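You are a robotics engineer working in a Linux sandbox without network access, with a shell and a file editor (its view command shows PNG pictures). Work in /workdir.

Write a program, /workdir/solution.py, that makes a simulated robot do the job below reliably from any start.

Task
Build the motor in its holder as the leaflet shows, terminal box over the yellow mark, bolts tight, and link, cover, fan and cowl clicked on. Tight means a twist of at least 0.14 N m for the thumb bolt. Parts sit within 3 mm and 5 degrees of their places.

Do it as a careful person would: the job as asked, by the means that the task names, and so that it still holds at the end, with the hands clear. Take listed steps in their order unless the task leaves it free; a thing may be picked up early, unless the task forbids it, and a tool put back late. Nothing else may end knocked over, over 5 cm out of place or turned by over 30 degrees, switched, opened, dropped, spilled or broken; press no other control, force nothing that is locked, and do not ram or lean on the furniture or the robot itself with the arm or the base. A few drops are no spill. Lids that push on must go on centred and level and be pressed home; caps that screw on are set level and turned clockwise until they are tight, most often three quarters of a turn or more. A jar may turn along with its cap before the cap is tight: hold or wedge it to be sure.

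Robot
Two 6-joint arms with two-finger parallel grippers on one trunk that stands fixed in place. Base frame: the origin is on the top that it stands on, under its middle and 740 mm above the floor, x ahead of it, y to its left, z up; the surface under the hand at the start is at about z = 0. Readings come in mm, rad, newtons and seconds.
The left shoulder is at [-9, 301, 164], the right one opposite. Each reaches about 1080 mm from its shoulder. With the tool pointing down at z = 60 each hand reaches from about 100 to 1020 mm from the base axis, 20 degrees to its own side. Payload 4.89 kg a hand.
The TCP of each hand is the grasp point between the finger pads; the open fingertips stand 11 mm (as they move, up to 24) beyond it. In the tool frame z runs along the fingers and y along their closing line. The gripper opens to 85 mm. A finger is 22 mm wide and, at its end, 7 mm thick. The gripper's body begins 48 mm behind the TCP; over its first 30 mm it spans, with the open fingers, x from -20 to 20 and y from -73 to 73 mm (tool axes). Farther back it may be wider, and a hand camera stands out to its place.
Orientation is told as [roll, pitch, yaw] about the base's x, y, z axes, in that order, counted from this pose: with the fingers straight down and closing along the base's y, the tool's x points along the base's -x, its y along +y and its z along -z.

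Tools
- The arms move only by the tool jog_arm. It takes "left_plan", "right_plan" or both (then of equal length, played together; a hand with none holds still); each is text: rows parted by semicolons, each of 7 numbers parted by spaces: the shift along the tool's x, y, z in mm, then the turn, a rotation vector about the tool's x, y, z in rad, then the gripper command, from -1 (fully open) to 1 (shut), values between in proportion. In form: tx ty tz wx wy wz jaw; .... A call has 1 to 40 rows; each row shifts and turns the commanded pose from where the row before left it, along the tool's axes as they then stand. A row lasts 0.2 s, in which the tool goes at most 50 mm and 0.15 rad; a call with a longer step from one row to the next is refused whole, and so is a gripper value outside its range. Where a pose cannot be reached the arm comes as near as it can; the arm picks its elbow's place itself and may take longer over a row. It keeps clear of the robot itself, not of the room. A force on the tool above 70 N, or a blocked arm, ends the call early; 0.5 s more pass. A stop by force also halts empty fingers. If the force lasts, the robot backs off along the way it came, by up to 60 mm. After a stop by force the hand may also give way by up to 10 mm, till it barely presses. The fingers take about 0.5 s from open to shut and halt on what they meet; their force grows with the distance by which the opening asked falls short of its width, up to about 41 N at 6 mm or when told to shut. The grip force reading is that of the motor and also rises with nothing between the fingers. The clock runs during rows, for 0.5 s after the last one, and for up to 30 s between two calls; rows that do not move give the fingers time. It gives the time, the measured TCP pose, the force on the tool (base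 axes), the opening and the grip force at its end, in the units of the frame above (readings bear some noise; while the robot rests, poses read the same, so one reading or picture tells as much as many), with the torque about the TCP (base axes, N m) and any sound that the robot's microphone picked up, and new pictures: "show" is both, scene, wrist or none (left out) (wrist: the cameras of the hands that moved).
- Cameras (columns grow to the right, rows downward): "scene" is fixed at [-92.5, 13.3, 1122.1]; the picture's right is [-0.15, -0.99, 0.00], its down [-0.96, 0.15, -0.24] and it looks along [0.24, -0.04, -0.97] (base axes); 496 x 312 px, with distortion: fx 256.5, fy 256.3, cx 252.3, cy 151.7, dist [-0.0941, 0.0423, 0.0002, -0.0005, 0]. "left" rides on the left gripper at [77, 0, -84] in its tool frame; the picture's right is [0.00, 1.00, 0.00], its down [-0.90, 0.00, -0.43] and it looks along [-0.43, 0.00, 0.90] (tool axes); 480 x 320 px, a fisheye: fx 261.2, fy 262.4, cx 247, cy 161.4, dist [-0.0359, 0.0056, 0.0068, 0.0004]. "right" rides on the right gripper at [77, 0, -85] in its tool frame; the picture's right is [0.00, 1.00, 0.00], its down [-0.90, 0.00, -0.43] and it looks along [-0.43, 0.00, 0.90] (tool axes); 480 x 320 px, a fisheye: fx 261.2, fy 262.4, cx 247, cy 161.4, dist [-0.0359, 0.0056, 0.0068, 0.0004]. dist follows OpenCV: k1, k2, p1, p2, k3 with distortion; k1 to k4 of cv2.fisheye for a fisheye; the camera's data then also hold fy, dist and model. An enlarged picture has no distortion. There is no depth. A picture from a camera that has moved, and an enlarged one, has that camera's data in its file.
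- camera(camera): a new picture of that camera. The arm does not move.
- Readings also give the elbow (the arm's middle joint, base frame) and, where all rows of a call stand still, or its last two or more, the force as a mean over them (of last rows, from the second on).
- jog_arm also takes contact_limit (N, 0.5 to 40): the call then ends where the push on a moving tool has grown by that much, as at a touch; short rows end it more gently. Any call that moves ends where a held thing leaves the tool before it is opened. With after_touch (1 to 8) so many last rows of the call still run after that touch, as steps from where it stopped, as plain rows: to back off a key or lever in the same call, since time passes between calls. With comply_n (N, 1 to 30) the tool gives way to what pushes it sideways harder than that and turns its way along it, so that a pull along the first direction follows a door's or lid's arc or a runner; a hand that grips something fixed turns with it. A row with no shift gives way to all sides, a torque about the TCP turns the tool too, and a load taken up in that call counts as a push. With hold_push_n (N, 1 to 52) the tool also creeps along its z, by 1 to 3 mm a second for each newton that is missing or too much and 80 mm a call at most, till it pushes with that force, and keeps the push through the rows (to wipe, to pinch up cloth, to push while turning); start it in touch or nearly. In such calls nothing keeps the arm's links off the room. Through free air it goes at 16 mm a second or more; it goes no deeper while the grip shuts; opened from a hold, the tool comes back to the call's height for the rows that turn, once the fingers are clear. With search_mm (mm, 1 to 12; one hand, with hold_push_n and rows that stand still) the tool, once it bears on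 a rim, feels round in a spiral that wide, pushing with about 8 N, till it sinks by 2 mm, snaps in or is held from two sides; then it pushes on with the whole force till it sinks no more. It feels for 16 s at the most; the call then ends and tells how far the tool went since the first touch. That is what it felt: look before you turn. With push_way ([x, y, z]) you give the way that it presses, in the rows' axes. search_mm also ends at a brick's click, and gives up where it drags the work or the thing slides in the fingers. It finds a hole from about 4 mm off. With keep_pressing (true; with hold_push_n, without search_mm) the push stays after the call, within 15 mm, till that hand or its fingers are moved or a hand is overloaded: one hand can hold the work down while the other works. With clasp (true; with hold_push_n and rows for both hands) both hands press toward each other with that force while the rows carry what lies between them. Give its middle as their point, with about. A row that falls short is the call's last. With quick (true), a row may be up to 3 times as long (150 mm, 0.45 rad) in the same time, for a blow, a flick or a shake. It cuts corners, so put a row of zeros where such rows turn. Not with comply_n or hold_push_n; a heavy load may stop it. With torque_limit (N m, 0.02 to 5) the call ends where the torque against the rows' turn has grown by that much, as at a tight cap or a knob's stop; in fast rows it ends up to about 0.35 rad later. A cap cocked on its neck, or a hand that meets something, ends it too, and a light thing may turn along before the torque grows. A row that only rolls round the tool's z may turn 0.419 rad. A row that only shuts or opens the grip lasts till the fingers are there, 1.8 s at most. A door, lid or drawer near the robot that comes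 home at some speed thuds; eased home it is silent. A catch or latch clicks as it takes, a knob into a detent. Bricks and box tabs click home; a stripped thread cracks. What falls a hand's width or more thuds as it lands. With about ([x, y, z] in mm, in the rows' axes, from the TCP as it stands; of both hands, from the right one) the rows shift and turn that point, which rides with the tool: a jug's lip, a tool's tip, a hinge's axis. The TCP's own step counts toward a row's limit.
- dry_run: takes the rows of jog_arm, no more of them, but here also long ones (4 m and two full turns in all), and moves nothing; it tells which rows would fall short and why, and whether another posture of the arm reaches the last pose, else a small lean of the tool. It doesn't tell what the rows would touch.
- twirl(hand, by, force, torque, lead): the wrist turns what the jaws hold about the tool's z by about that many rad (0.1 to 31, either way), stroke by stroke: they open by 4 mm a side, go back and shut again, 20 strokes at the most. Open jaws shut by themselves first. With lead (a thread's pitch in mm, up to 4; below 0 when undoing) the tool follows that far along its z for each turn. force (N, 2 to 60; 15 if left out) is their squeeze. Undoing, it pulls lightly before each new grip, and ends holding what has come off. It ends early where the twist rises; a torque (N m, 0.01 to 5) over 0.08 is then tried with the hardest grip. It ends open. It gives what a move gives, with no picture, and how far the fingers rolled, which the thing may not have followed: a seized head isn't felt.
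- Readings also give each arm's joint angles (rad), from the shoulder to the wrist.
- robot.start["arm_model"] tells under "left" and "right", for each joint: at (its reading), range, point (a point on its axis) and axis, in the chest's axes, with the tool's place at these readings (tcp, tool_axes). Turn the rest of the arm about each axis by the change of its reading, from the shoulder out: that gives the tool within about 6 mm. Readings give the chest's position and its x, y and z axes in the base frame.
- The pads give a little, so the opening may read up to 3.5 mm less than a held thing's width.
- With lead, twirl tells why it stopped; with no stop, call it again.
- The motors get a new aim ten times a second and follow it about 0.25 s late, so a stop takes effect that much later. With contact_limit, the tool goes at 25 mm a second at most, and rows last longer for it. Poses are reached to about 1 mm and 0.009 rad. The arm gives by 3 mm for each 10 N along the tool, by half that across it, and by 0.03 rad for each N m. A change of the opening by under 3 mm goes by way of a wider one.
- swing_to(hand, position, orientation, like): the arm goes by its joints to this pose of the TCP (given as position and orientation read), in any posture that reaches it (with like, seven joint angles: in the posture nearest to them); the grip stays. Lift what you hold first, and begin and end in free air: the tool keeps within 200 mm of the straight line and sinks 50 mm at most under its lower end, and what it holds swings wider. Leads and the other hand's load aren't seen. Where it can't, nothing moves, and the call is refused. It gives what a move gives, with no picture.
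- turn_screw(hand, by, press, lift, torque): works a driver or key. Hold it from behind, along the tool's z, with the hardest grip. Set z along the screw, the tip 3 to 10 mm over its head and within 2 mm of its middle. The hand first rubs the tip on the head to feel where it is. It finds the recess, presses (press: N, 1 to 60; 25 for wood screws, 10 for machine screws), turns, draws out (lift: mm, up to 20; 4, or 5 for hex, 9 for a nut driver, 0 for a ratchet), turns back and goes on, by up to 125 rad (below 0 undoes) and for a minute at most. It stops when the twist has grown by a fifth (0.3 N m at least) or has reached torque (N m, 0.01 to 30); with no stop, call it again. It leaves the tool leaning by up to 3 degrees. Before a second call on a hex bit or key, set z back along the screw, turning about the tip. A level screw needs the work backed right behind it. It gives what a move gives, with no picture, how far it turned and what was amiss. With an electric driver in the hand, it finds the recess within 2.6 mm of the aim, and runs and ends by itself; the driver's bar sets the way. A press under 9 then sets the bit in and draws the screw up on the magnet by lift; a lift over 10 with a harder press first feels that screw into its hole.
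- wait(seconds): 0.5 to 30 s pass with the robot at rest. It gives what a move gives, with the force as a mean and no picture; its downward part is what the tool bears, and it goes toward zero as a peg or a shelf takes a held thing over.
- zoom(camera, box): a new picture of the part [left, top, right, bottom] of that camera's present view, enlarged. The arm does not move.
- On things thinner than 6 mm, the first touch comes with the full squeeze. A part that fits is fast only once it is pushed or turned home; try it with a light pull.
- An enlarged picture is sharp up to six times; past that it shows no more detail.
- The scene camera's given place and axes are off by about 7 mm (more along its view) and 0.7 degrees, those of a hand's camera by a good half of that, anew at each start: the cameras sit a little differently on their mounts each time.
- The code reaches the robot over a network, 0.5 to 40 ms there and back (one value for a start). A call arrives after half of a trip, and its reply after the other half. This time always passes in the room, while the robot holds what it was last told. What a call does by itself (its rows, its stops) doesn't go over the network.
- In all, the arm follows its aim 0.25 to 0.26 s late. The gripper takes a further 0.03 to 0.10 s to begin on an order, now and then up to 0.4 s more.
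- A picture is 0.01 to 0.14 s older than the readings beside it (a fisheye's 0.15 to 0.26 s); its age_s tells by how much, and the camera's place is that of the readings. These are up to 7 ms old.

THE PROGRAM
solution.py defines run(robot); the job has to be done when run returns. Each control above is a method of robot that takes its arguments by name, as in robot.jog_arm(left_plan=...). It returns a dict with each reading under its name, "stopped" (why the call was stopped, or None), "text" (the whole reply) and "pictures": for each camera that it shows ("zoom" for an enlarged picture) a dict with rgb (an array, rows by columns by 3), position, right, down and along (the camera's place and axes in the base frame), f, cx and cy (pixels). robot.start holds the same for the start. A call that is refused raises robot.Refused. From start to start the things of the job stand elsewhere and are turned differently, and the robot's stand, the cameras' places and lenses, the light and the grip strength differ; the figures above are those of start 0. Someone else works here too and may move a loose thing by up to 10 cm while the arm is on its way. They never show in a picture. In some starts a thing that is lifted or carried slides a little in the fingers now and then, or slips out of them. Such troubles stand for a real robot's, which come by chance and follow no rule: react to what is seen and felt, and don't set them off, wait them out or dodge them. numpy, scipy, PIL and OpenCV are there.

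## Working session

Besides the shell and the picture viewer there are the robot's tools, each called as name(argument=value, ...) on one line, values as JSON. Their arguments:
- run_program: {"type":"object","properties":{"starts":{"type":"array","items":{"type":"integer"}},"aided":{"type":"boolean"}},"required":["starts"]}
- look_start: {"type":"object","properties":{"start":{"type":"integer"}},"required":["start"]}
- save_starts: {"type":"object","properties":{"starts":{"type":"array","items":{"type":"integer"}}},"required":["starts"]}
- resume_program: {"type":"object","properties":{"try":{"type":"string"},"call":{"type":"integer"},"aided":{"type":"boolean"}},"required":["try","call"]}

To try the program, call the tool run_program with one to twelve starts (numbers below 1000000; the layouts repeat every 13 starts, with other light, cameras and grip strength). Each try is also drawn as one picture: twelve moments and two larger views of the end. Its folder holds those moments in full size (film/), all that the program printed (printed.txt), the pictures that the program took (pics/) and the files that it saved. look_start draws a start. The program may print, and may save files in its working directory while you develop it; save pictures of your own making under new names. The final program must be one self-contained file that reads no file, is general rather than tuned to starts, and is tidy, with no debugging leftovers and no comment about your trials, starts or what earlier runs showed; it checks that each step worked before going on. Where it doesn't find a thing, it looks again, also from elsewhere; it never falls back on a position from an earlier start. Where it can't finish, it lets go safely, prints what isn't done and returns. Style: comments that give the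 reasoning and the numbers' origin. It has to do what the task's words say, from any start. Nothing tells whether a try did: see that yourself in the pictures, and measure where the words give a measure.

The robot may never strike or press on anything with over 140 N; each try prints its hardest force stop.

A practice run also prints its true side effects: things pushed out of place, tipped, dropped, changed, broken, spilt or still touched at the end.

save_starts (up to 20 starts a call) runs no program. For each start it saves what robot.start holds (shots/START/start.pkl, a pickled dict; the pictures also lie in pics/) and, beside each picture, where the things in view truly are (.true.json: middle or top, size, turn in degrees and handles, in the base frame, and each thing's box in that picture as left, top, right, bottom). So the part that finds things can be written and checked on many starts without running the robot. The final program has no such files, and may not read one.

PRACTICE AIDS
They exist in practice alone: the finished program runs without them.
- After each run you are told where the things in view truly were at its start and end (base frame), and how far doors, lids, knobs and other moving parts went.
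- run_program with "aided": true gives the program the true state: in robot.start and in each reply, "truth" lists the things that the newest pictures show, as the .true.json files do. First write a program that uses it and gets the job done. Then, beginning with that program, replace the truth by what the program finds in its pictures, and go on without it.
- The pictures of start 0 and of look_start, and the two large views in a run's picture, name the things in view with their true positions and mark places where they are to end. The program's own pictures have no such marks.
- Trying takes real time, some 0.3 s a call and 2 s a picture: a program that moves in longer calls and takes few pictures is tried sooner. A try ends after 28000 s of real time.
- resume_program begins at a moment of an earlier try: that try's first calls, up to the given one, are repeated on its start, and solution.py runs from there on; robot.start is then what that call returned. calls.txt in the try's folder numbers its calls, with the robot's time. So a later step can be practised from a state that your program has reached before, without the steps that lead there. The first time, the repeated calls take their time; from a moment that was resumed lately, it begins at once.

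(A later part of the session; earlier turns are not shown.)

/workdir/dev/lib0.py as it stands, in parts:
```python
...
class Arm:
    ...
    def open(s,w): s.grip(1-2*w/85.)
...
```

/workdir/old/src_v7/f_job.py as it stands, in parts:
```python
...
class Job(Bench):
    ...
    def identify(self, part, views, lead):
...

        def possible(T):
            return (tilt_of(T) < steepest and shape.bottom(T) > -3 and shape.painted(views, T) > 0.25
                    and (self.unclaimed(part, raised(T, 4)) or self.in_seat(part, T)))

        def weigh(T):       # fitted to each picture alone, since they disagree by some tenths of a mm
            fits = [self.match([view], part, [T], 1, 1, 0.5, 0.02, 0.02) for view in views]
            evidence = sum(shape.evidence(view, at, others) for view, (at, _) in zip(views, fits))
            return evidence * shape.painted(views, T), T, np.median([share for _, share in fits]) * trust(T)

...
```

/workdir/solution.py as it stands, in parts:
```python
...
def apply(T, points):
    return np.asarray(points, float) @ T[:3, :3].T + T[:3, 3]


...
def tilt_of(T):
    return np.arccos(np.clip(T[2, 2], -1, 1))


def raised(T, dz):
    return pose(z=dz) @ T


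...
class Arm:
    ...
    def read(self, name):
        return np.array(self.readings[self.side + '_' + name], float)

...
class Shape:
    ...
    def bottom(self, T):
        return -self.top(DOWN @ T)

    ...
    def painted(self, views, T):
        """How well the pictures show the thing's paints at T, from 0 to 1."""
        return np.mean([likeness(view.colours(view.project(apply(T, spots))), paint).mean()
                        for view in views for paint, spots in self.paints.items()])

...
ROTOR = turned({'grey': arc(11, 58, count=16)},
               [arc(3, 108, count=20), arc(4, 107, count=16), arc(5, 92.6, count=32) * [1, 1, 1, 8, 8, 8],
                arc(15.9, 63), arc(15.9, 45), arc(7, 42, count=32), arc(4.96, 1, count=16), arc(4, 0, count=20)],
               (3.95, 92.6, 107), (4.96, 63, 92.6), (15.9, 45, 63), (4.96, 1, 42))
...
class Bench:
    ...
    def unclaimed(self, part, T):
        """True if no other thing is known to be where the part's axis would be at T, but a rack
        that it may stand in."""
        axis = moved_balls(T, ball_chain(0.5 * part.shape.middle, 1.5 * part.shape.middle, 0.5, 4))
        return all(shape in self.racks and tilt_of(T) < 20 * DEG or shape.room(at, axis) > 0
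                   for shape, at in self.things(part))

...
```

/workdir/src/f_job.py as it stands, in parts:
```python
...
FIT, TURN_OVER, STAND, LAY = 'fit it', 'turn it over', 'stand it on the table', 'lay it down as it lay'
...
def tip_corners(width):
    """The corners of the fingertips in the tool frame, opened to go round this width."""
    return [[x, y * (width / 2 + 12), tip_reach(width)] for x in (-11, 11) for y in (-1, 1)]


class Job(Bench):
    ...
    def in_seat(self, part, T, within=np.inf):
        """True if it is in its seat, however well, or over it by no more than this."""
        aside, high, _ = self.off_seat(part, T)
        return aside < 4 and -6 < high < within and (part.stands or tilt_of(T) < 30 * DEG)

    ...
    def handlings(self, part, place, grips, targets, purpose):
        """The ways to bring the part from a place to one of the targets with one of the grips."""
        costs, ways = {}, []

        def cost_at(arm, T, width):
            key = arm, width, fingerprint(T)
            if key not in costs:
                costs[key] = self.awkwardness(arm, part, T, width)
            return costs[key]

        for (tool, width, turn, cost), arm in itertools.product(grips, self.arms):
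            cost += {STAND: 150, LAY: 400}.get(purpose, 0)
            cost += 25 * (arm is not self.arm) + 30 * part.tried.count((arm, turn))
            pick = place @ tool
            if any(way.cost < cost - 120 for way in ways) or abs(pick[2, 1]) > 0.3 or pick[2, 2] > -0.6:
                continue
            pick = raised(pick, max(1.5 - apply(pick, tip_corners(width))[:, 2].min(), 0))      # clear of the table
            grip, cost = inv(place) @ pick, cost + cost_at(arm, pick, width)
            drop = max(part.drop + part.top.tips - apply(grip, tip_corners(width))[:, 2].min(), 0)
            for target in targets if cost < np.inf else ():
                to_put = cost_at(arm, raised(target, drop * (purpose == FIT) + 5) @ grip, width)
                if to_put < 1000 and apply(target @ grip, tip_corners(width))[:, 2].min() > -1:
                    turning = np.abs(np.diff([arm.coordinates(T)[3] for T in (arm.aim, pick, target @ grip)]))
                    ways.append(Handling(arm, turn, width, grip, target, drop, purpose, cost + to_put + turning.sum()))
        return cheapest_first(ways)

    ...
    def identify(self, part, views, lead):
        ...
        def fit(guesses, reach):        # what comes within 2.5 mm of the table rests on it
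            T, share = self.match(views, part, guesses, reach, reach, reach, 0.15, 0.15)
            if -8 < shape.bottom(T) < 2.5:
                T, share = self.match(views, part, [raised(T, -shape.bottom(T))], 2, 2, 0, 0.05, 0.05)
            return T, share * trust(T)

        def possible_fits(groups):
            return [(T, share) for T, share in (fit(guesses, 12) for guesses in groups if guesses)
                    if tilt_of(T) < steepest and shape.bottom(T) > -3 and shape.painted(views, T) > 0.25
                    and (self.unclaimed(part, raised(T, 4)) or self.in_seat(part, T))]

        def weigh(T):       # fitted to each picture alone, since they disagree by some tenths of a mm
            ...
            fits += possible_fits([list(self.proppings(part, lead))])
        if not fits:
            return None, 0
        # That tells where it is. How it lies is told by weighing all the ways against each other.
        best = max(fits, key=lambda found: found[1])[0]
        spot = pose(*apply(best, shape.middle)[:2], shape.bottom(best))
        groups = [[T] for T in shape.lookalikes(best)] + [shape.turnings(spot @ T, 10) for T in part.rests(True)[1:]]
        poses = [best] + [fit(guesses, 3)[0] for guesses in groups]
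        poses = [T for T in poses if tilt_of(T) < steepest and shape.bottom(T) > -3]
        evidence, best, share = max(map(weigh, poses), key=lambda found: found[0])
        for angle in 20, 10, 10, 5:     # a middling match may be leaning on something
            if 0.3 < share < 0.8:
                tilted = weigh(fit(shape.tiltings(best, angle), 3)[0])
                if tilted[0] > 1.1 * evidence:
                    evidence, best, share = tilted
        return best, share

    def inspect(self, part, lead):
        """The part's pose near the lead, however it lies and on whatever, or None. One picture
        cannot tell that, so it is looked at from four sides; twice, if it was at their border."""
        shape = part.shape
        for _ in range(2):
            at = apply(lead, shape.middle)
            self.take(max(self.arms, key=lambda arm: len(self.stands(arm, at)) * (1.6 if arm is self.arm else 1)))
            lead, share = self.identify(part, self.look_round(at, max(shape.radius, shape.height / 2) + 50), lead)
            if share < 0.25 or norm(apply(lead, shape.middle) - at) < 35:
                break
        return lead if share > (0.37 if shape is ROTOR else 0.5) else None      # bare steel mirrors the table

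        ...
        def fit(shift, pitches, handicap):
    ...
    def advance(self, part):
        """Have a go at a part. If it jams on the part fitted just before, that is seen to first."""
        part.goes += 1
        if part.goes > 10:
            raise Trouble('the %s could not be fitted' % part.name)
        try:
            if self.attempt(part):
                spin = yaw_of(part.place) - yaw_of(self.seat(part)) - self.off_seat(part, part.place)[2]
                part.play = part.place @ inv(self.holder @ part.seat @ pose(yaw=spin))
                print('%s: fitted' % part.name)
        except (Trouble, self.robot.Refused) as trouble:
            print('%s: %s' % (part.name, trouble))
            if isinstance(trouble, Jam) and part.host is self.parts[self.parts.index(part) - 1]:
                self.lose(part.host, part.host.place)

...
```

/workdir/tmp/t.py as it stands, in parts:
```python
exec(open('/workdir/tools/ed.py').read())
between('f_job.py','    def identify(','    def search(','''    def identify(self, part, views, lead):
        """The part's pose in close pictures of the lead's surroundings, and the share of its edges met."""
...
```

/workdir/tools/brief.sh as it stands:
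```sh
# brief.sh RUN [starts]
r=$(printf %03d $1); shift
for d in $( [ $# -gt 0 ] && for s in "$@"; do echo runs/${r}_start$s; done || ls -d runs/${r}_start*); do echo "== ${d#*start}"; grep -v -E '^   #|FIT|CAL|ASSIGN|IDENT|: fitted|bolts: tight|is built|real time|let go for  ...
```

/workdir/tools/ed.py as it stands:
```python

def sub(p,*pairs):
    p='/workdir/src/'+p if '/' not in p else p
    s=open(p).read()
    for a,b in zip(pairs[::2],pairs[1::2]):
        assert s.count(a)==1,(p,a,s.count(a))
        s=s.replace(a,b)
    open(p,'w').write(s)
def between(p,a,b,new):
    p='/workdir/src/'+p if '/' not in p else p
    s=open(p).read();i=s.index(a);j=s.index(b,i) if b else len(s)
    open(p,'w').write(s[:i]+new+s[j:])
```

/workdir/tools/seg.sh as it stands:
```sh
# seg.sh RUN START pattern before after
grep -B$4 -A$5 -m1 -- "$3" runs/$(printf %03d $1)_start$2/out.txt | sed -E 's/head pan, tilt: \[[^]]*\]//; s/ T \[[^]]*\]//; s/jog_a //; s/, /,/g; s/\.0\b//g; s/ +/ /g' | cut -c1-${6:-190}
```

```bash
cd /workdir && grep -h IDENT runs/041_start40/out.txt | cut -c1-120; grep -h "IDENT.*\(rotor\|bolt\)" runs/041_start38/out.txt | cut -c1-120; bash tools/seg.sh 41 40 "CHOOSE first bearing right 60" 0 18 200; bash tools/seg.sh 41 40 "TESTDROP cover" 2 5 250
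```

```text
  IDENT 0 #87 first bearing share 0.81 (array([210.2, 290.7,   8.2]), 20, array([ 0.1, -0.3])) cpu 10
  IDENT 1 #111 first bearing share 0.84 (array([205.9, 293.4,   8.3]), 21, array([ 0.1, -0.3])) cpu 13
  IDENT 2 #135 first bearing share 0.77 (array([196.1, 289.9,   7.7]), 18, array([-0.1, -0.3])) cpu 14
  IDENT 3 #161 first bearing share 0.80 (array([194.8, 294.4,   7.8]), 18, array([-0.3, -0.2])) cpu 11
  IDENT 4 #188 first bearing share 0.81 (array([196. , 296.1,   8. ]), 19, array([-0.3, -0.2])) cpu 9
  IDENT 5 #215 first bearing share 0.81 (array([196.2, 296. ,   8. ]), 19, array([-0.2, -0.2])) cpu 7
  IDENT 6 #240 first bearing share 0.73 (array([197.5, 275.6,   4.1]), 0, array([ 0., -0.])) cpu 14
  IDENT 7 #337 cover share 0.64 (array([153.3,  19.7,  33.1]), 90, array([ 1., -0.])) cpu 29
  IDENT 8 #371 cover share 0.22 (array([239.3,  71.8,  14.3]), 9, array([0.2, 0. ])) cpu 31
  IDENT 9 #386 cover share 0.12 (array([332.4, 375.9,  27.2]), 178, array([ 0., -0.])) cpu 26
  IDENT 10 #399 cover share 0.23 (array([149.9,  44.5,  65.8]), 89, array([ 0., -1.])) cpu 25
  IDENT 11 #426 cover share 0.23 (array([236.2,  16.3,  13.2]), 96, array([1., 0.])) cpu 35
  IDENT 12 #438 cover share 0.30 (array([236.9,  24.2,  12.2]), 89, array([-1., -0.])) cpu 30
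  IDENT 13 #450 cover share 0.30 (array([148.3,  45.5,  13.3]), 4, array([-0.1, -0. ])) cpu 40
  IDENT 14 #462 cover share 0.41 (array([152.4,  35.1,  20.9]), 92, array([ 1., -0.])) cpu 33
  IDENT 15 #489 cover share 0.24 (array([220.1, 314.8,  12.3]), 89, array([ 0.2, -1. ])) cpu 33
  IDENT 16 #502 cover share 0.22 (array([229.3,  42.8,  72.9]), 2, array([-0., -0.])) cpu 26
  IDENT 17 #514 cover share 0.30 (array([149.3,  49.7,  13.2]), 5, array([-0.1,  0. ])) cpu 41
  IDENT 18 #526 cover share 0.28 (array([196.8,  77.5,  21.7]), 92, array([ 0., -1.])) cpu 28
  IDENT 19 #538 cover share 0.34 (array([155. ,  42.2,  59. ]), 70, array([ 0. , -0.9])) cpu 32
  IDENT 20 #565 cover share 0.14 (array([ 283.8, -185.9,   42.2]), 89, array([-0.9, -0.5])) cpu 28
  IDENT 21 #577 cover share 0.41 (array([232. ,  77.4,   4.4]), 2, array([-0., -0.])) cpu 39
  IDENT 22 #589 cover share 0.52 (array([150.6,  38.4,  -4.7]), 15, array([ 0.1, -0.2])) cpu 31
  IDENT 23 #601 cover share 0.55 (array([154.8,  21.1,  56.9]), 174, array([-0.1, -0. ])) cpu 31
  IDENT 24 #646 cover share 0.46 (array([158.4,  20.2,  77.7]), 2, array([0., 0.])) cpu 25
  IDENT 4 #299 rotor share 0.23 (array([177.9,  20.4,  89. ]), 91, array([ 0., -1.])) cpu 46
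  IDENT 5 #312 rotor share 0.35 (array([ 353.1, -233.7,    9.2]), 80, array([-0.1, -1. ])) cpu 33
  IDENT 6 #324 rotor share 0.36 (array([ 399.9, -257.2,   95.7]), 86, array([-1. ,  0.1])) cpu 24
  IDENT 7 #351 rotor share 0.15 (array([ 240.6, -180.9,  104.1]), 1, array([-0.,  0.])) cpu 25
  IDENT 8 #363 rotor share 0.26 (array([204. , -64.6,  96. ]), 92, array([-0.3,  0.9])) cpu 47
  IDENT 9 #375 rotor share 0.27 (array([201.1, -52.5, 110.6]), 92, array([-0.4,  0.9])) cpu 44
  IDENT 10 #387 rotor share 0.20 (array([149.4,  -4.2,  16.2]), 88, array([-0., -1.])) cpu 52
  IDENT 11 #399 rotor share 0.25 (array([185.3, -27.7, 101.1]), 91, array([ 0.9, -0.3])) cpu 41
  IDENT 12 #411 rotor share 0.37 (array([196.2, -37.5,  89.8]), 90, array([ 0., -1.])) cpu 48
  IDENT 13 #442 rotor share 0.62 (array([354.2, -50.1,  15.9]), 90, array([0., 1.])) cpu 37
  IDENT 14 #474 rotor share 0.61 (array([217.7, 120. ,  15.9]), 90, array([0., 1.])) cpu 35
  IDENT 15 #592 first bolt share 0.24 (array([200.6, -83.3,  53. ]), 20, array([-0.1,  0.3])) cpu 43
  IDENT 16 #604 first bolt share 0.26 (array([210.1, -89.6,   7.4]), 85, array([1., 0.])) cpu 24
  IDENT 17 #616 first bolt share 0.28 (array([241.5, -93.8,  38.8]), 178, array([-0.,  0.])) cpu 46
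  IDENT 18 #643 first bolt share 0.86 (array([ 275.3, -289.6,   42.7]), 0, array([ 0., -0.])) cpu 13
  IDENT 19 #677 second bolt share 0.23 (array([237.8, -39.6,  41.9]), 21, array([-0.4,  0.1])) cpu 47
  IDENT 20 #689 second bolt share 0.30 (array([271.2, 217. ,  38.6]), 179, array([-0.,  0.])) cpu 30
  IDENT 21 #701 second bolt share 0.23 (array([270.3, 216.5,  38.6]), 179, array([-0.,  0.])) cpu 29
  IDENT 22 #728 second bolt share 0.32 (array([275.3, 217.2,  39.5]), 172, array([-0.1, -0. ])) cpu 31
  IDENT 23 #740 second bolt share 0.09 (array([150.7, -89.5,  38.6]), 2, array([-0., -0.])) cpu 49
  IDENT 24 #752 second bolt share 0.28 (array([240. , -92.4,  38.6]), 179, array([ 0., -0.])) cpu 43
  IDENT 25 #764 second bolt share 0.29 (array([240.7, -92.3,  38.6]), 179, array([-0., -0.])) cpu 45
  IDENT 26 #776 second bolt share 0.87 (array([220.5, -53. ,  83. ]), 2, array([ 0., -0.])) cpu 12
 CHOOSE first bearing right 60 lean 20 drop 0 cost 4 7 cpu 1.4
 #99 175s r [214.1,284.7,73.6] [0.293,-0.195,1.009] F [0.2,-0.1,-0.8] w 38.2 0 
 #100 zoom {'camera': 'right','box': [178,108,276,205]}
 FIT #100 sight_loose BEARING share 0.69 mid [210.3 290. 8.2] tilt 20.1 yaw -2 d [ 0.1 -0.7 0. ] cpu 0.1
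 #101 dry_run every row is in reach
 #102 176s r [214.6,284.2,67.4] [0.293,-0.194,0.955] F [-0.1,0.5,-0.2] w 38.2 0.1 
 #103 177s r [213.5,283.7,67.7] [0.293,-0.195,0.955] F [-0.6,0.4,0.2] w 38.2 0.1 
 #104 180s r [212.6,283,34.7] [0.293,-0.195,0.955] F [0.8,0.7,0.1] w 38.2 0 {'contact_limit': 6} 
 #105 181s r [212.5,283,34.7] [0.293,-0.195,0.955] F [-0.07,-0.12,0] w 0 20.4 
 #106 182s r [212.5,282.9,34.7] [0.293,-0.195,0.955] F [-0.11,0.21,-0.03] w 35.9 0.1 
 #107 183s r [213.6,282.6,64.5] [0.293,-0.194,0.955] F [0.1,-0.8,-0.1] w 35.9 0.1 
 #108 184s r [213.6,282.6,64.4] [0.293,-0.194,0.955] F [0.13,0.14,0.28] w 85.2 0 
first bearing: it is not in the fingers (0 mm)
 #109 dry_run every row is in reach
 #110 190s r [210.2,289.9,132.6] [0.002,0,-1.571] F [0.4,0,0.5] w 85.2 0 
 #111 zoom {'camera': 'right','box': [175,65,318,208]}
 #112 dry_run every row is in reach
 #113 193s r [251.3,290.5,161.8] [-0.004,0.002,0] F [-0.9,0,-0.2] w 85.2 0.1 
 #114 zoom {'camera': 'right','box': [181,18,314,151]}
 #328 zoom {'camera': 'right','box': [183,153,309,279]}
 #329 535s r [73.9,211.2,69] [0.004,-0.002,-0.159] F [0.6,0,0.1] w 29.9 28.1 
 TESTDROP cover row 7 of 10 [136.03 67.74 126.47]
 #330 538s r [146.7,41.6,128.3] [0.004,0.004,-0.009] F [-0.9,-0.4,-0.5] w 43.9 0.1 
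 #331 538s r [146.7,41.4,128.3] [0.004,0.004,-0.009] F [-0.21,0.14,-0.04] w 0 22.8 heard: thud
 #332 540s r [146.7,41.5,128.3] [0.004,0.004,-0.009] F [0.09,0.05,0.14] w 40 0.1 
 #333 541s r [146.6,42.4,159] [0.004,0.004,-0.009] F [0.3,-0.5,-0.2] w 40 0.1 
 #334 542s r [146.6,42.4,158.9] [0.004,0.004,-0.009] F [-0.02,0.14,0.08] w 85 0 
```

```bash
cd /workdir && bash tools/seg.sh 41 40 "CHOOSE cover right 90 OVER" 0 42 170 | grep -v dry_run; bash tools/seg.sh 41 42 "drive shield: the other hand missed" 26 0 170; bash tools/brief.sh 41 39 43 44 45
```

```text
 CHOOSE cover right 90 OVER lean 6 drop 0 cost 44 44 cpu 0.2
 #612 1497s r [156.6,24.5,131.8] [0.019,-0.108,-3.135] F [-0.2,-1,0.7] w 42.2 0.1 
 #613 zoom {'camera': 'right','box': [196,98,303,205]}
 FIT #613 sight_loose COVER share 0.52 mid [152.7 20.5 56.9] tilt 173.7 yaw 91 d [-2.1 -0.6 0. ] cpu 0
 #615 1498s r [153.9,22.6,127.2] [0.019,-0.106,-3.126] F [0.5,0.4,0.8] w 42.2 0 
 #616 1499s r [155.1,21.8,122.6] [0.017,-0.106,-3.126] F [0.2,0.2,0.5] w 42.2 0 
 #617 1500s r [155,21.3,121.5] [0.017,-0.106,-3.135] F [0.2,0.4,0] w 42.2 0 
 #618 1504s r [154.2,20.7,77.2] [0.019,-0.106,-3.134] F [0.4,0.3,-0.1] w 42.2 0.1 {'contact_limit': 6} 
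 #619 1505s r [154.5,20.9,77.5] [0.019,-0.108,-3.134] F [0.31,-0.22,0.2] w 30.1 27.4 
 #620 zoom {'camera': 'right','box': [187,145,306,263]}
 #621 1507s r [154,19.6,118.9] [0.019,-0.11,-3.134] F [0.1,-0.2,-2.3] w 30.1 27.8 
 #622 1511s r [183.7,3,479] [-0.003,-0.003,0.977] F [0.8,-0.2,-1.5] w 30.1 28 
 #623 1514s l [118.5,140.2,579.3] [0.004,-0.002,-0.871] F [-0.2,-0.2,0.7] w 37.5 0.1 
 #624 1521s r [183,2.6,480] [3.138,0.002,-2.171] F [0.2,0.2,-2.1] w 30.1 27.6 
 #625 1523s l [182.3,0.6,578.9] [0.01,0.007,-0.597] F [0.5,0.1,1.3] w 37.5 0 
 #626 1524s l [183.5,1.3,542.6] [0.01,0.009,-0.597] F [0,0,0.7] w 37.5 0.1 
 #627 1526s l [183.5,1.8,543.1] [0.004,0.004,-0.597] F [-0.1,0.8,-0.9] w 37.5 0.1 
 #628 1527s l [182.4,2.6,543.6] [0.004,0.002,-0.607] F [0,0.2,0.2] w 37.5 0 
 #629 1528s l [183.8,3.3,543.4] [0.003,0.004,-0.597] F [-0.4,-0.6,-0.1] w 37.5 0.1 
 #630 1530s l [183.9,3.3,523.6] [0.003,0.004,-0.597] F [0.9,0.5,0.4] w 37.5 0 {'contact_limit': 6} stopped in row 9 (left hand): the force on the tool changed by as much 
 #631 1531s l [182.1,0.6,525.2] [-0.01,0.002,-0.599] F [-4.75,-7.24,2.72] w 0 22.5 
 #632 1533s l [180.3,-1.6,525.7] [-0.026,0,-0.6] F [-0.05,-0.37,-0.18] w 37.7 0 
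 #633 1536s l [118.9,143.3,580.1] [0,-0.008,-0.875] F [-0.1,-0.5,0.6] w 37.7 0.1 
 #634 1543s r [183.4,2.6,479.4] [0.005,-0.005,0.97] F [0,-1.3,-2.3] w 30.1 28 
 #635 1546s l [-106,247.4,619.3] [0.003,0,-1.747] F [0,0.2,-0.1] w 84.9 0 
 #636 1550s r [153.5,22.9,127.7] [0.016,-0.115,-3.139] F [-0.1,-0.7,-2.5] w 30.1 28.1 
 #637 1551s r [153.1,23.1,113.3] [0.009,-0.112,-3.138] F [0.6,0.7,-3] w 30.1 27.9 
 #638 1552s r [153.7,21.3,113.8] [0.019,-0.114,-3.129] F [0,0.4,-2.1] w 30.1 27.8 
 #639 1553s r [154.5,20.5,113.3] [0.017,-0.108,-3.129] F [0.5,0.2,-2.9] w 30.1 28 
 #640 1559s r [155.5,20,74.2] [0.019,-0.108,-3.13] F [0.1,0.3,-3.7] w 30.1 27.9 {'contact_limit': 6} stopped in row 25 (right hand): the force on the tool changed by as m
 #641 1560s r [155.5,20.1,74.3] [0.017,-0.108,-3.138] F [0.12,-0.19,-0.49] w 40.3 0.1 
 #642 1561s r [153.8,19.9,129] [0.019,-0.108,-3.138] F [0.9,-0.7,-0.5] w 40.3 0.1 
 #643 1562s r [153.9,19.9,128.9] [0.019,-0.108,-3.138] F [0.11,-0.06,0.15] w 84.9 0 
cover: the other hand missed it
 #645 1570s r [154.7,18.7,158.1] [-0.002,0.002,-1.575] F [0.9,0.2,-0.4] w 84.9 0.1 
 #646 zoom {'camera': 'right','box': [161,60,331,230]}
 #648 1574s r [194,19,187.6] [0.002,-0.003,0] F [0.1,-0.2,-0.2] w 84.9 0.1 
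 #649 zoom {'camera': 'right','box': [169,10,326,167]}
 #651 1577s r [154.5,18.7,156.9] [-0.003,-0.002,1.569] F [-0.7,-0.5,-0.3] w 84.9 0 
 #114 232s r [78,-5.2,68.3] [-0.014,-0.201,2.756] F [-0.2,1,0.3] w 67.9 0.1 
 #115 234s r [78.1,-5.9,67.9] [-0.014,-0.201,2.758] F [-0.2,0.4,0.6] w 67.9 0 
 #116 237s r [77.4,-5.7,25.7] [-0.014,-0.201,2.758] F [0.6,-0.7,0.2] w 67.9 0 {'contact_limit': 6} 
 #117 238s r [77.4,-6,25.8] [-0.012,-0.201,2.756] F [0.14,-0.23,0.44] w 55.9 30 
 #118 zoom {'camera': 'right','box': [129,78,370,320]}
 #119 240s r [77.8,-5.8,65.9] [-0.012,-0.201,2.756] F [1.4,0.1,-1.2] w 55.9 29.5 
 #120 244s r [184.6,3.4,479.1] [0.003,0,0.972] F [1.1,0.7,-1.2] w 55.9 29.6 
 #121 247s l [115.3,142.5,579.2] [0.007,-0.007,-0.873] F [-0.1,-0.8,0] w 70.3 0.1 
 #122 254s r [184.4,3.4,479.1] [3.142,0.21,-2.169] F [-0.1,-0.1,-0.9] w 55.9 29.7 
 #123 256s l [178.9,-0,579.3] [0.009,-0.007,-0.594] F [0.1,-0.1,-0.2] w 70.3 0.1 
 #124 257s l [180.1,0.6,535.2] [0.001,-0.009,-0.593] F [-0.5,-0.2,0.1] w 70.3 0.2 
 #125 258s l [181.1,0.5,535.7] [0.004,-0.002,-0.599] F [-0.5,-0.9,0.6] w 70.3 0 
 #126 259s l [182,0.8,535.9] [0.004,-0.002,-0.599] F [-0.1,0.8,-0.1] w 70.3 0.1 
 #127 262s l [182.4,1.4,511.1] [0.004,-0.002,-0.599] F [-0.7,0,0.5] w 70.3 0 {'contact_limit': 6} 
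 #128 263s l [182.9,1.4,514.8] [0.024,-0.005,-0.612] F [1.15,1.12,7.66] w 22.3 28.3 
 #129 264s l [182,0.9,511] [0.002,0.002,-0.597] F [0.81,0.3,2.85] w 70.3 0 
 #130 267s l [117.3,143.1,578.9] [-0.006,-0.001,-0.874] F [0.2,-0.3,1.1] w 70.3 0 
 #131 274s r [184.5,3.2,480.1] [0.002,0,0.974] F [-0.3,0.4,-1.8] w 55.5 28.5 
 #132 277s l [-106.9,246.9,619.1] [0.006,-0.002,-1.743] F [0.7,-0.5,0.7] w 85.3 0.1 
 #133 281s r [77.7,-5.5,74.8] [-0.012,-0.201,2.752] F [-0.7,0.2,-0.9] w 55.5 28.4 
 #134 282s r [77.6,-5.6,61] [-0.01,-0.201,2.752] F [-0.1,-1.2,-1.8] w 55.5 27.9 
 #135 284s r [77.6,-5.3,53.1] [-0.012,-0.202,2.752] F [0.4,-0.5,0.5] w 55.5 28.1 {'contact_limit': 6} | stopped in row 8 (right hand): the force on the tool changed by as
 #136 290s r [80.6,-5.7,28] [-0.056,-0.257,2.747] F [0.87,-0.77,4.51] w 54.6 26.9 {'hold_push_n': 10,'search_mm': 4,'push_way': [0.19964600775775138,0.010934097304655652,
 #137 291s r [80.6,-5.7,28] [-0.056,-0.257,2.747] F [-0.11,0.07,0.04] w 66.4 0.1 
 #138 293s r [81.2,-5.6,63.5] [-0.058,-0.257,2.747] F [0.1,0.4,-0.4] w 66.4 0.2 
 #139 294s r [81.2,-5.6,63.5] [-0.056,-0.257,2.747] F [-0.11,0.09,-0.01] w 85.2 0 
drive shield: the other hand missed it
== 39
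 CHOOSE link right 180 STAND lean 12 drop 0 cost 40 0
link: it is not in the fingers (0.1 mm)
 INSPECT link lead [260. 121. 10.] -> ([260.3,121.4,9.5],2) true [([260,121,10],0)]
 CHOOSE link right 270 lean 2 drop 0 cost 0 29
 TESTDROP cover row 1 of 12 [123.09 265.34 100. ]
 INSPECT cover lead [123. 265. 12.] -> ([123.2,266.1,12.4],1) true [([123,266,13],0)]
 CHOOSE cover right 90 lean 1 drop 0 cost 0 23
 TESTDROP rotor row 3 of 10 [ 294.38 -163.76 174.93]
 INSPECT rotor lead [ 278. -142. 54.] -> ([270.2,-104.6,15.9],90) true [([270,-105,16],90)]
 CHOOSE rotor right -30 LAY w36 lean 0 drop 45.5 cost 0 0
 INSPECT rotor lead [260. 120. 16.] -> ([258.9,118.8,15.9],90) true [([259,119,16],90)]
 CHOOSE rotor right 0 lean 45 drop 7.8 cost 0 30
 TESTDROP second bolt row 4 of 8 [ 260.23 -114.63 181.31]
 INSPECT second bolt lead [ 241. -100. 38.] -> False true [([348,-58,7],84),([198,11,86],0)]
 INSPECT second bolt lead [ 344. -175. 42.] -> False true [([348,-58,7],84),([198,11,86],0)]
second bolt: it was not found
 INSPECT second bolt lead [306. 260. 42.] -> False true [([348,-58,7],84),([198,11,86],0)]
 INSPECT second bolt lead [345. -59. 7.] -> ([348.8,-58,7],84) true [([348,-58,7],84),([198,11,86],0)]
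 CHOOSE second bolt left 0 lean 39 drop 7.8 cost 0 0
 TESTDROP cowl row 11 of 14 [204.05 -85.71 165.69]
 INSPECT cowl lead [200. -57. 12.] -> False true [([206,-174,13],180)]
 INSPECT cowl lead [ 232. -340. 12.] -> False true [([206,-174,13],180)]
cowl: it was not found
 INSPECT cowl lead [ 205. -174. 13.] -> ([206.2,-173.7,12.5],180) true [([206,-174,13],180)]
 CHOOSE cowl right 60 OVER lean 0 drop 0 cost 0 0
== 43
stator: it is not where it was seen
 INSPECT stator lead [312. 68. 20.] -> ([316.5,67.3,20.1],0) true [([304,64,20],0)]
 TESTDROP stator row 1 of 9 [315.98 67.02 120. ]
 INSPECT stator lead [316. 67. 20.] -> ([356,76.6,20.1],0) true [([344,74,20],0)]
 TESTDROP cover row 11 of 15 [162.87 48.16 136.61]
 INSPECT cover lead [163. 22. 12.] -> ([167.6,67.6,12.3],0) true [([168,68,13],0)]
 TESTDROP second bolt row 5 of 9 [ 264.23 -114.15 185.31]
 INSPECT second bolt lead [242. -96. 38.] -> ([240.3,-148.5,6.9],84) true [([197,10,86],0),([240,-148,7],84)]
 CHOOSE second bolt right 10 LAY w6 lean 0 drop 37 cost 14 0
 INSPECT second bolt lead [257. 120. 7.] -> ([255.6,117.7,7.4],85) true [([197,10,86],0),([256,118,7],84)]
 CHOOSE second bolt right 0 lean 40 drop 7.8 cost 0 0
 TESTDROP cowl row 1 of 13 [ 133.13 -291.46 115.24]
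 INSPECT cowl lead [ 133. -291. 12.] -> ([171.6,-329.6,12.7],0) true [([172,-329,13],0)]
== 44
 INSPECT stator lead [258. 118. 20.] -> ([259.6,119.5,20.1],0) true [([247,118,20],0)]
 TESTDROP link row 2 of 12 [ 17.64 144.71 140. ]
 INSPECT link lead [ 18. 145. 10.] -> ([17,145.7,9.5],1) true [([17,146,10],0)]
 CHOOSE link left 270 lean 1 drop 0 cost 23 29
 CHOOSE cover right 90 lean 24 drop 0 cost 1 24
 TESTDROP rotor row 5 of 9 [ 221.49 -104.18 203.09]
 INSPECT rotor lead [213. -78. 54.] -> ([297.3,-123.7,16],89) true [([297,-124,16],90)]
 CHOOSE rotor right 180 LAY w31 lean 0 drop 32.1 cost 0 0
 INSPECT rotor lead [257. 120. 16.] -> ([257.9,120.4,15.9],90) true [([258,121,16],90)]
 CHOOSE rotor right 0 lean 46 drop 7.8 cost 27 30
 TESTDROP rear shield row 2 of 11 [ 54.18 -180.17 107.76]
 INSPECT rear shield lead [ 71. -161. 13.] -> ([34.9,-207.8,13.1],1) true [([35,-208,13],0)]
 CHOOSE rear shield left 210 lean 1 drop 0 cost 0 16
 TESTDROP first bolt row 4 of 11 [ 231.72 -123.5 240. ]
 INSPECT first bolt lead [225. -97. 38.] -> ([224,-116.7,7.1],84) true [([224,-117,7],84),([267,-259,42],0)]
 CHOOSE first bolt left 40 LAY w22 lean 0 drop 8 cost 50 0
 INSPECT first bolt lead [ 79. -161. 7.] -> ([78.3,-158.3,7.5],85) true [([78,-158,7],84),([267,-259,42],0)]
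 CHOOSE first bolt left 0 lean 40 drop 7.8 cost 0 0
== 45
 TESTDROP first bearing row 4 of 13 [193.79 223.79 100. ]
 INSPECT first bearing lead [192. 193. 4.] -> ([184.2,230.8,4],0) true [([184,231,4],0),([243,342,17],0)]
 TESTDROP link row 6 of 11 [139.51 98.73 140. ]
 INSPECT link lead [144. 72. 10.] -> ([140.8,119.3,8.1],90) true [([140,119,8],90)]
 CHOOSE link right 80 LAY w19 lean 0 drop 20.3 cost 0 0
 INSPECT link lead [ 98. 150. 8.] -> ([99,150,8.2],91) true [([99,150,8],90)]
 CHOOSE link right 270 STAND lean 46 drop 0 cost 0 0
 CHOOSE cover right 180 STAND lean 12 drop 0 cost 49 0
 TESTDROP second bearing row 2 of 13 [235.49 288.34 110.45]
 INSPECT second bearing lead [232. 262. 4.] -> ([239.4,315.9,9.7],0) true [([197,20,52],0),([240,316,10],0)]
 TESTDROP first bolt row 3 of 9 [316.46 -20.5 202.03]
 INSPECT first bolt lead [291. -4. 38.] -> False true [([380,-29,26],52),([355,-147,42],0)]
 INSPECT first bolt lead [340. -36. 42.] -> ([380.2,-29,26.1],52) true [([380,-29,26],52),([355,-147,42],0)]
 CHOOSE first bolt right 180 lean 40 drop 2.3 cost 47 0
```

```bash
cd /workdir && export OMP_NUM_THREADS=1 OPENBLAS_NUM_THREADS=1 && cp -r src old/src_v9a && python - <<'E'
exec(open('tools/ed.py').read())
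sub('f_job.py',
"""        def possible_fits(groups):
            return [(T, share) for T, share in (fit(guesses, 12) for guesses in groups if guesses)
                    if tilt_of(T) < steepest and shape.bottom(T) > -3 and shape.painted(views, T) > 0.25
                    and (self.unclaimed(part, raised(T, 4)) or self.in_seat(part, T))]
""","""        def possible(T):
            return (tilt_of(T) < steepest and shape.bottom(T) > -3
                    and (self.unclaimed(part, raised(T, 4)) or self.in_seat(part, T)))

        def possible_fits(groups):
            return [(T, share) for T, share in (fit(guesses, 12) for guesses in groups if guesses)
                    if possible(T) and shape.painted(views, T) > 0.25]
""",
"""        poses = [T for T in poses if tilt_of(T) < steepest and shape.bottom(T) > -3]
        evidence, best, share = max(map(weigh, poses), key=lambda found: found[0])
""","""        evidence, best, share = max(map(weigh, filter(possible, poses)), key=lambda found: found[0])
""",
"if tilted[0] > 1.1 * evidence:","if tilted[0] > 1.1 * evidence and possible(tilted[1]):",
"(0.37 if shape is ROTOR else 0.5) else None      #","(0.41 if shape is ROTOR else 0.56) else None     #",
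"{STAND: 150, LAY: 400}","{STAND: 150, LAY: 520}",
"""            if any(way.cost < cost - 120 for way in ways) or abs(pick[2, 1]) > 0.3 or pick[2, 2] > -0.6:
                continue
            pick = raised(pick, max(1.5 - apply(pick, tip_corners(width))[:, 2].min(), 0))      # clear of the table
""","""            lift = max(1.5 - apply(pick, tip_corners(width))[:, 2].min(), 0)        # to clear the table
            if any(way.cost < cost - 120 for way in ways) or lift > 4 or abs(pick[2, 1]) > 0.3 or pick[2, 2] > -0.6:
                continue
            pick = raised(pick, lift)
""",
"if part.goes > 10:","if part.goes > 14:")
E
cat src/*.py > solution.py; cat tools/ids.py; (timeout 560 python tools/ids.py 41:40:0,3,7,23 41:38:12,13,26 41:45:3,5,6 | cut -c1-200) & (REST=1 timeout 500 python tools/mock.py 0 3 7 | cut -c1-520;REST=-1 timeout 500 python tools/mock.py 1 5 | cut -c1-520; timeout 300 python tools/mock.py 1 3 5 7 | cut -c1-300); wait
```

```text
# replay recorded identifications: ids.py run[,run] [part-name filter]
exec(open('/workdir/tools/scat.py').read())
from multiprocessing import Pool
def one(a):
    J,d,vs=ident(*a);p=J.parts[d['part']];t=d['truth'];T,sh=J.identify(p,vs,d['lead'])
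    far=t and norm((apply(d['lead'],p.shape.middle)-t['centre'])[:2])
    if T is None: return '%d:%d:%d %-14s none, true %s away'%(*a,p.name,t and round(far))
    e=t and norm(apply(T,p.shape.middle+[0,-12.5*(p.name=='stator'),0])-t['centre'])
    vis=[p.shape.drawn(v,T,J.things(p))[2].sum()/p.shape.facing(p.shape.samples(eye),eye).sum() for v in vs for eye in [apply(inv(T),v.camera[:3,3])]]
    ss=[J.match([v],p,[T],1,1,.5,.02,.02)[1] for v in vs]
    return '%d:%d:%d %-14s %s share %.2f paint %.2f tilt %3.0f/%s bottom %.0f err %s, true %s away vis %s sh %s'%(*a,p.name,'TRUE ' if t and e<6 else 'false',sh,p.shape.painted(vs,T),tilt_of(T)/DEG,t and t['tilt'],p.shape.bottom(T),t and round(e,1),t and round(far),np.round(vis,1),np.round(ss,2))
if __name__=='__main__':
    cv2.setNumThreads(1);A=[]
    for w in sys.argv[1].split(','):
        if ':' in w: A.append(tuple(map(int,w.split(':'))));continue
        for s in starts(int(w)):
            if os.path.exists(rundir(int(w),s)+'/ids.pkl'): A+=[(int(w),s,i) for i,d in enumerate(pickle.load(open(rundir(int(w),s)+'/ids.pkl','rb'))) if len(sys.argv)<3 or d['share']>float(sys.argv[2])]
    with Pool(2) as p:
        for o in p.imap(one,A,2):print(o,flush=True)
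41:40:0 first bearing  TRUE  share 0.81 paint 1.00 tilt  20/162 bottom 0 err 0.8, true 18 away vis [1. 1. 1. 1.] sh [0.8  0.8  0.83 0.82]
0 rows 3326 leaf 35@30 cpu 34 4/10 4/10 shiL@^180:0/0 shiR:0/14 beaR:0/15 staR@^180:0/0 staL:0/0 linR*^45:92/0 linR:0/29 covL*^45:37/0 covL:0/21 rotL~^90:0/0 rotL^45:3/30 sleL:0/56 beaL:0/31 shiR@^180:0/0 shiL:0/16 bolL~^84:0/0 bolL^45:0/0 bolL~^84:1/0 bolL^45:0/0 fanL@^180:0/0 fanR:0/21 cowR*^45:0/0 cowR:0/7 []
3 rows 3479 leaf 20@24 cpu 47 4/10 4/10 shiL@^180:8/3 shiR:0/14 beaR:0/15 staR@^180:0/0 staL:0/0 linR~^90:0/0 linR*^45:0/0 linR:0/29 covR~^90:0/0 covR*^45:0/0 covR:0/21 rotR~^90:1/0 rotR^45:0/30 sleR:0/56 beaR:0/31 shiL@^180:0/0 shiR:0/16 bolR~^84:36/0 bolR^45:0/0 bolL^45:0/0 fanL@^180:0/0 fanR:0/21 cowL~^90:0/0 cowR*^45:0/0 cowR:0/7 []
7 rows 3391 leaf 89@359 cpu 32 4/10 4/10 shiL@^168:0/0 shiR:0/14 beaR:0/15 staR@^180:0/0 staL:0/0 linL*^45:0/14 linL:0/29 covL*^45:57/0 covR:0/21 rotR~^90:0/0 rotL^45:0/30 sleR:0/56 beaR:0/31 shiR@^180:0/0 shiL:0/16 bolL~^84:15/0 bolL^45:2/0 bolL~^84:45/0 bolL^45:0/0 fanL@^180:0/0 fanR:0/21 cowL*^45:27/0 cowL:0/7 []
1 rows 3791 leaf 87@51 cpu 22 4/10 4/10 shiL@^180:0/0 shiR:0/14 beaR:0/15 staR@^180:0/0 staL:0/0 linR@^180:0/0 linL:0/29 covR@^180:0/0 covL:0/21 rotL~^90:27/0 rotL^45:177/30 sleL^45:0/49 beaR:0/31 shiR@^180:3/0 shiL:0/16 bolL@^180:0/0 bolR@^180:0/0 fanL@^180:0/0 fanR:0/21 cowL@^180:2/2 cowR:0/7 []
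5 rows 3701 leaf 27@26 cpu 22 4/10 4/10 shiL@^180:0/0 shiR:0/14 beaR:0/15 staR@^180:0/0 staL:0/0 linL@^180:6/2 linR:0/29 covR@^180:0/0 covL:0/21 rotL~^90:10/0 rotL^45:31/30 sleL^45:0/49 beaL:0/31 shiL@^180:0/0 shiR:0/16 bolL@^180:0/0 bolL@^180:0/0 fanR@^180:0/0 fanL:0/21 cowL@^180:72/72 cowR:0/7 []
1 rows 1736 leaf 85@47 cpu 12 4/10 4/10 shiL:0/14 beaR:23/15 staR:0/0 linR:0/29 covR:0/21 rotR:0/37 sleR:20/56 beaR:33/37 shiR:4/16 bolR:0/9 bolR:0/9 fanL:0/21 cowL:2/7 []
3 rows 1723 leaf 73@92 cpu 12 4/10 4/10 shiL:9/14 beaR:23/15 staR:0/0 linR:20/29 covR:0/21 rotR:0/37 sleR:20/56 beaR:33/37 shiL:0/16 bolL:0/9 bolL:0/9 fanL:0/21 cowL:0/7 []
5 rows 1816 leaf 47@47 cpu 12 4/10 4/10 shiL:0/14 beaR:23/15 staR:0/0 linL:5/29 covR:30/21 rotR:0/37 sleR:20/56 beaR:33/37 shiL:0/16 bolL:0/9 bolL:0/9 fanL:0/21 cowL^12:13/2 []
7 rows 1795 leaf 68@92 cpu 14 4/10 4/10 shiR:26/14 beaR:55/15 staR:0/0 linR:26/29 covR*:82/0 covR:0/21 rotR:0/37 sleR:20/56 beaR:33/37 shiR:0/16 bolR:0/9 bolR:0/9 fanR:0/21 cowL:0/7 []
```

```bash
cd /workdir && export OMP_NUM_THREADS=1 OPENBLAS_NUM_THREADS=1 && timeout 570 python tools/ids.py 41:40:7,41:40:23,41:38:12,41:38:13,41:38:26,41:45:3,41:45:5,41:45:4,41:42:2,41:42:5,41:42:6,41:44:4,41:44:5 | cut -c1-130
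```

```text
41:40:7 cover          false share 0.64 paint 0.65 tilt  90/90 bottom 21 err 1705.1, true 1514 away vis [0.7 0.8 0.7 0.5] sh [0.38
41:40:23 cover          false share 0.45 paint 0.53 tilt  94/90 bottom 37 err 1715.2, true 1519 away vis [0.8 0.7 0.5 0.4] sh [0.4
41:38:12 rotor          false share 0.37 paint 0.85 tilt  90/90 bottom 74 err 174.7, true 170 away vis [1.  1.  1.  0.9] sh [0.36 
41:38:13 rotor          TRUE  share 0.62 paint 1.00 tilt  90/90 bottom -0 err 0.3, true 3 away vis [1. 1. 1. 1.] sh [0.48 0.6  0.7
41:38:26 second bolt    TRUE  share 0.87 paint 1.00 tilt   2/2 bottom 44 err 0.5, true 28 away vis [1.  0.9 1.  1. ] sh [0.88 0.91
41:45:3 link           TRUE  share 0.66 paint 0.99 tilt  90/90 bottom -0 err 0.9, true 1 away vis [1. 1. 1. 1.] sh [0.57 0.64 0.68
41:45:5 second bearing TRUE  share 0.84 paint 1.00 tilt   0/0 bottom 6 err 0.2, true 55 away vis [0.9 1.  1.  0.9] sh [0.83 0.85 0
41:45:4 link           TRUE  share 0.65 paint 0.98 tilt  91/90 bottom -0 err 0.2, true 1 away vis [1. 1. 1. 1.] sh [0.55 0.63 0.68
41:42:2 drive shield   TRUE  share 0.63 paint 0.85 tilt 179/180 bottom -0 err 0.8, true 0 away vis [1. 1. 1. 1.] sh [0.61 0.35 0.6
41:42:5 rotor          TRUE  share 0.51 paint 1.00 tilt  78/79 bottom -0 err 0.6, true 42 away vis [1.  0.9 1.  1. ] sh [0.46 0.47
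41:42:6 rotor          TRUE  share 0.57 paint 1.00 tilt  78/79 bottom -0 err 0.6, true 1 away vis [1. 1. 1. 1.] sh [0.56 0.54 0.59
41:44:4 rotor          TRUE  share 0.53 paint 1.00 tilt  90/90 bottom 0 err 0.6, true 1 away vis [1. 1. 1. 1.] sh [0.55 0.52 0.56 
41:44:5 rear shield    TRUE  share 0.78 paint 1.00 tilt   1/0 bottom -0 err 0.3, true 59 away vis [1.  1.  1.  0.9] sh [0.77 0.78 
```

```bash
cd /workdir && export OMP_NUM_THREADS=1 OPENBLAS_NUM_THREADS=1 && cat tools/mc.py; cat tmp/ids_v8.txt | grep TRUE | awk '$10>2 || $9>2' | cut -c1-100 | head -40
```

```text
# Monte Carlo: can fallen parts be gripped?
import sys
argv=sys.argv;sys.argv=argv[:1];__name__='x'
exec(open('/workdir/tools/mock.py').read())
from multiprocessing import Pool
def sample(seed):
    rng=np.random.default_rng(seed);l=int(rng.integers(13));R=Fake(l);J=R.J=MJ(R);J.l=l;J.log=[];J.W=np.eye(4)
    J.look_round=lambda *a:[];J.stands=lambda *a:[];J.survey();k=int(rng.integers(13));p=J.parts[k]
    for q in J.parts[:k]: q.play=np.eye(4);q.place=J.holder@q.seat
    rests=p.rests(True);rests=rests[1:] if p.floor else rests
    body=np.vstack([MAST]+[[[*a.base[:2],16,95]] for a in J.arms])
    lo,hi=p.shape.corners[::2],p.shape.corners[1::2];B=np.vstack([lo+(hi-lo)*f for f in np.linspace(0,1,6)]);B=np.c_[B,np.full(len(B),.3)]
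    def free(T):
        b=moved_balls(T,B);return J.room(b,p)>0 and gap(b,body)>0
    while True:
        xy=p.place[:2,3]+(J.seat(p)-p.place)[:2,3]*rng.random()+rng.normal(0,25,2)
        T=pose(*xy,0,rng.random()*7)@rests[rng.integers(len(rests))]
        if free(T):break
    a=rng.random()*7;hit=False
    for _ in range(int(rng.exponential(70))):
        N=pose(np.cos(a),np.sin(a))@T
        if not free(N):hit=True;break
        T=N
    p.place=T;return J,p,l,hit
def one(seed):
    import io,contextlib
    J,p,l,hit=sample(seed);t=time.process_time();J.log=[];T=p.place;o=io.StringIO();ok=False
    J.robot.start=J.robot.start;J.open_catches=lambda:-1
    try:
        for _ in range(5):
            if J.attempt(p):ok=True;break
    except Trouble as e:J.log.append(str(e))
    return seed,l,p.name,round(tilt_of(T)/DEG),apply(T,p.shape.middle).round(),hit,ok,' '.join(J.log),round(time.process_time()-t)
sys.modules['x']=sys.modules['__main__']
if argv[0].endswith('mc.py'):
    seeds=range(*map(int,argv[1].split('-'))) if '-' in argv[1] else list(map(int,argv[1:]))
    with Pool(2) as P: O=P.map(one,seeds,2)
    touch=lambda o:re.search(r':1\d\d\d',o[7])
    for o in O:
        if not o[6] or touch(o) or os.environ.get('ALL'): print(*o)
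    print(len(O),'hit',sum(o[5] for o in O),'failed',sum(not o[6] for o in O),'touch',sum(bool(touch(o)) for o in O),'max cpu',max(o[8] for o in O))
31:38:3 rotor          TRUE  share 0.61 paint 1.00 tilt  90/90 bottom -0 err 0.6, true 3 away vis [1
31:38:5 first bolt     TRUE  share 0.69 paint 1.00 tilt  84/84 bottom 0 err 0.3, true 33 away vis [1
31:38:6 first bolt     TRUE  share 0.71 paint 1.00 tilt  84/84 bottom 0 err 0.4, true 0 away vis [1.
31:38:7 cowl           TRUE  share 0.83 paint 0.96 tilt   0/0 bottom -0 err 0.4, true 48 away vis [1
31:38:8 cowl           TRUE  share 0.83 paint 1.00 tilt   0/0 bottom -0 err 0.6, true 0 away vis [1.
31:39:0 cover          TRUE  share 0.79 paint 0.95 tilt   1/0 bottom 6 err 2.6, true 46 away vis [0.
31:39:1 cover          TRUE  share 0.62 paint 1.00 tilt   0/0 bottom 7 err 1.3, true 0 away vis [1. 
31:39:2 cover          TRUE  share 0.61 paint 1.00 tilt   1/0 bottom 7 err 1.4, true 2 away vis [0.9
31:39:3 cover          TRUE  share 0.66 paint 1.00 tilt   1/0 bottom 7 err 1.2, true 1 away vis [0.9
31:39:4 rear shield    TRUE  share 0.74 paint 1.00 tilt   0/0 bottom -0 err 1.7, true 98 away vis [0
31:39:5 rear shield    TRUE  share 0.74 paint 1.00 tilt   1/0 bottom -0 err 0.6, true 2 away vis [1.
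31:39:6 second bolt    TRUE  share 0.73 paint 1.00 tilt  84/84 bottom -0 err 0.6, true 38 away vis [
31:39:7 second bolt    TRUE  share 0.70 paint 1.00 tilt  84/84 bottom -0 err 0.6, true 1 away vis [1
31:40:3 rotor          TRUE  share 0.59 paint 1.00 tilt  90/90 bottom -0 err 0.1, true 6 away vis [0
31:40:7 rotor          TRUE  share 0.57 paint 1.00 tilt  91/90 bottom 0 err 0.3, true 8 away vis [1.
31:40:8 rotor          TRUE  share 0.71 paint 1.00 tilt   1/0 bottom 13 err 1.0, true 1 away vis [0.
31:40:9 second bearing TRUE  share 0.71 paint 1.00 tilt   0/0 bottom -0 err 0.7, true 46 away vis [1
31:40:10 second bearing TRUE  share 0.69 paint 1.00 tilt   0/0 bottom -0 err 0.3, true 1 away vis [1
31:40:11 fan            TRUE  share 0.96 paint 1.00 tilt   0/0 bottom -0 err 0.8, true 1 away vis [1
31:41:2 link           TRUE  share 0.65 paint 0.68 tilt 179/180 bottom 0 err 0.6, true 2 away vis [1
31:41:3 first bolt     TRUE  share 0.89 paint 1.00 tilt   0/0 bottom 47 err 0.3, true 2 away vis [0.
31:41:4 cowl           TRUE  share 0.81 paint 0.76 tilt   1/0 bottom -0 err 0.4, true 47 away vis [1
31:41:5 cowl           TRUE  share 0.83 paint 0.92 tilt   0/0 bottom -0 err 0.7, true 0 away vis [1.
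31:42:0 stator         TRUE  share 0.93 paint 0.67 tilt   0/0 bottom -0 err 0.5, true 13 away vis [1
31:42:1 cover          TRUE  share 0.73 paint 1.00 tilt   0/0 bottom 0 err 0.8, true 5 away vis [1. 
31:42:2 sleeve         TRUE  share 0.64 paint 1.00 tilt  90/90 bottom -0 err 1.4, true 36 away vis [
31:42:3 sleeve         TRUE  share 0.71 paint 1.00 tilt  90/90 bottom 0 err 1.5, true 1 away vis [1.
31:43:0 rotor          TRUE  share 0.43 paint 1.00 tilt  90/90 bottom 0 err 1.5, true 79 away vis [0
31:43:1 rotor          TRUE  share 0.43 paint 1.00 tilt  90/90 bottom -0 err 0.8, true 1 away vis [1
31:43:3 rear shield    TRUE  share 0.74 paint 1.00 tilt   0/0 bottom -0 err 0.3, true 83 away vis [0
31:43:4 rear shield    TRUE  share 0.72 paint 1.00 tilt   0/0 bottom -0 err 0.3, true 0 away vis [1.
31:43:8 first bolt     TRUE  share 0.90 paint 1.00 tilt   1/0 bottom 4 err 0.8, true 4 away vis [0.8
31:43:25 second bolt    TRUE  share 0.80 paint 1.00 tilt  95/92 bottom 0 err 2.6, true 39 away vis [
31:43:27 second bolt    TRUE  share 0.81 paint 1.00 tilt  88/92 bottom -0 err 2.4, true 46 away vis 
31:43:29 second bolt    TRUE  share 0.75 paint 1.00 tilt  86/92 bottom 3 err 0.9, true 39 away vis [
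31:44:0 stator         TRUE  share 0.94 paint 0.64 tilt   0/0 bottom -0 err 0.5, true 12 away vis [1
31:44:3 second bearing TRUE  share 0.82 paint 1.00 tilt   0/180 bottom -0 err 0.3, true 10 away vis 
31:44:4 rear shield    TRUE  share 0.42 paint 1.00 tilt 178/180 bottom 0 err 1.0, true 120 away vis 
31:44:5 rear shield    TRUE  share 0.88 paint 1.00 tilt 180/180 bottom -0 err 0.7, true 0 away vis [
31:45:2 stator         TRUE  share 0.85 paint 0.63 tilt 180/180 bottom -0 err 0.3, true 9 away vis [
```

```bash
cd /workdir && export OMP_NUM_THREADS=1 OPENBLAS_NUM_THREADS=1 && sed -i 's/(0.41 if shape is ROTOR else 0.56)/(0.39 if shape is ROTOR else 0.53)/' src/f_job.py && cat src/*.py > solution.py && timeout 570 python tools/mc.py 0-260 | cut -c1-200
```

```text
33 11 rotor 90 [ 50. 238.  16.] True True rotR~^90:1066/0 rotR^45:0/30 4
260 hit 88 failed 0 touch 1 max cpu 9
```

```bash
cd /workdir && cp -r src old/src_v9 && cat src/*.py > solution.py && cp solution.py old/clean_v9.py && python -m pyflakes solution.py 2>&1 | head; awk 'length>120' solution.py | wc -l; wc -l solution.py; grep -n -i -E "open\(|pickle|truth|trial|earlier run|debug|start [0-9]" solution.py; python - <<'E'
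import re,ast
s=open('/workdir/solution.py').read();t=ast.parse(s)
names=[n.name for n in ast.walk(t) if isinstance(n,(ast.FunctionDef,ast.ClassDef))]+[x.id for n in t.body if isinstance(n,ast.Assign) for tt in n.targets for x in ast.walk(tt) if isinstance(x,ast.Name)]
print([n for n in set(names) if len(re.findall(r'\b'+n+r'\b',s))<2])
attrs={n.attr for n in ast.walk(t) if isinstance(n,ast.Attribute) and isinstance(n.ctx,ast.Store)}
loads={n.attr for n in ast.walk(t) if isinstance(n,ast.Attribute) and isinstance(n.ctx,ast.Load)}
print(attrs-loads)
E
```

```text
python3.13: No module named pyflakes
0
1851 solution.py
[]
set()
```

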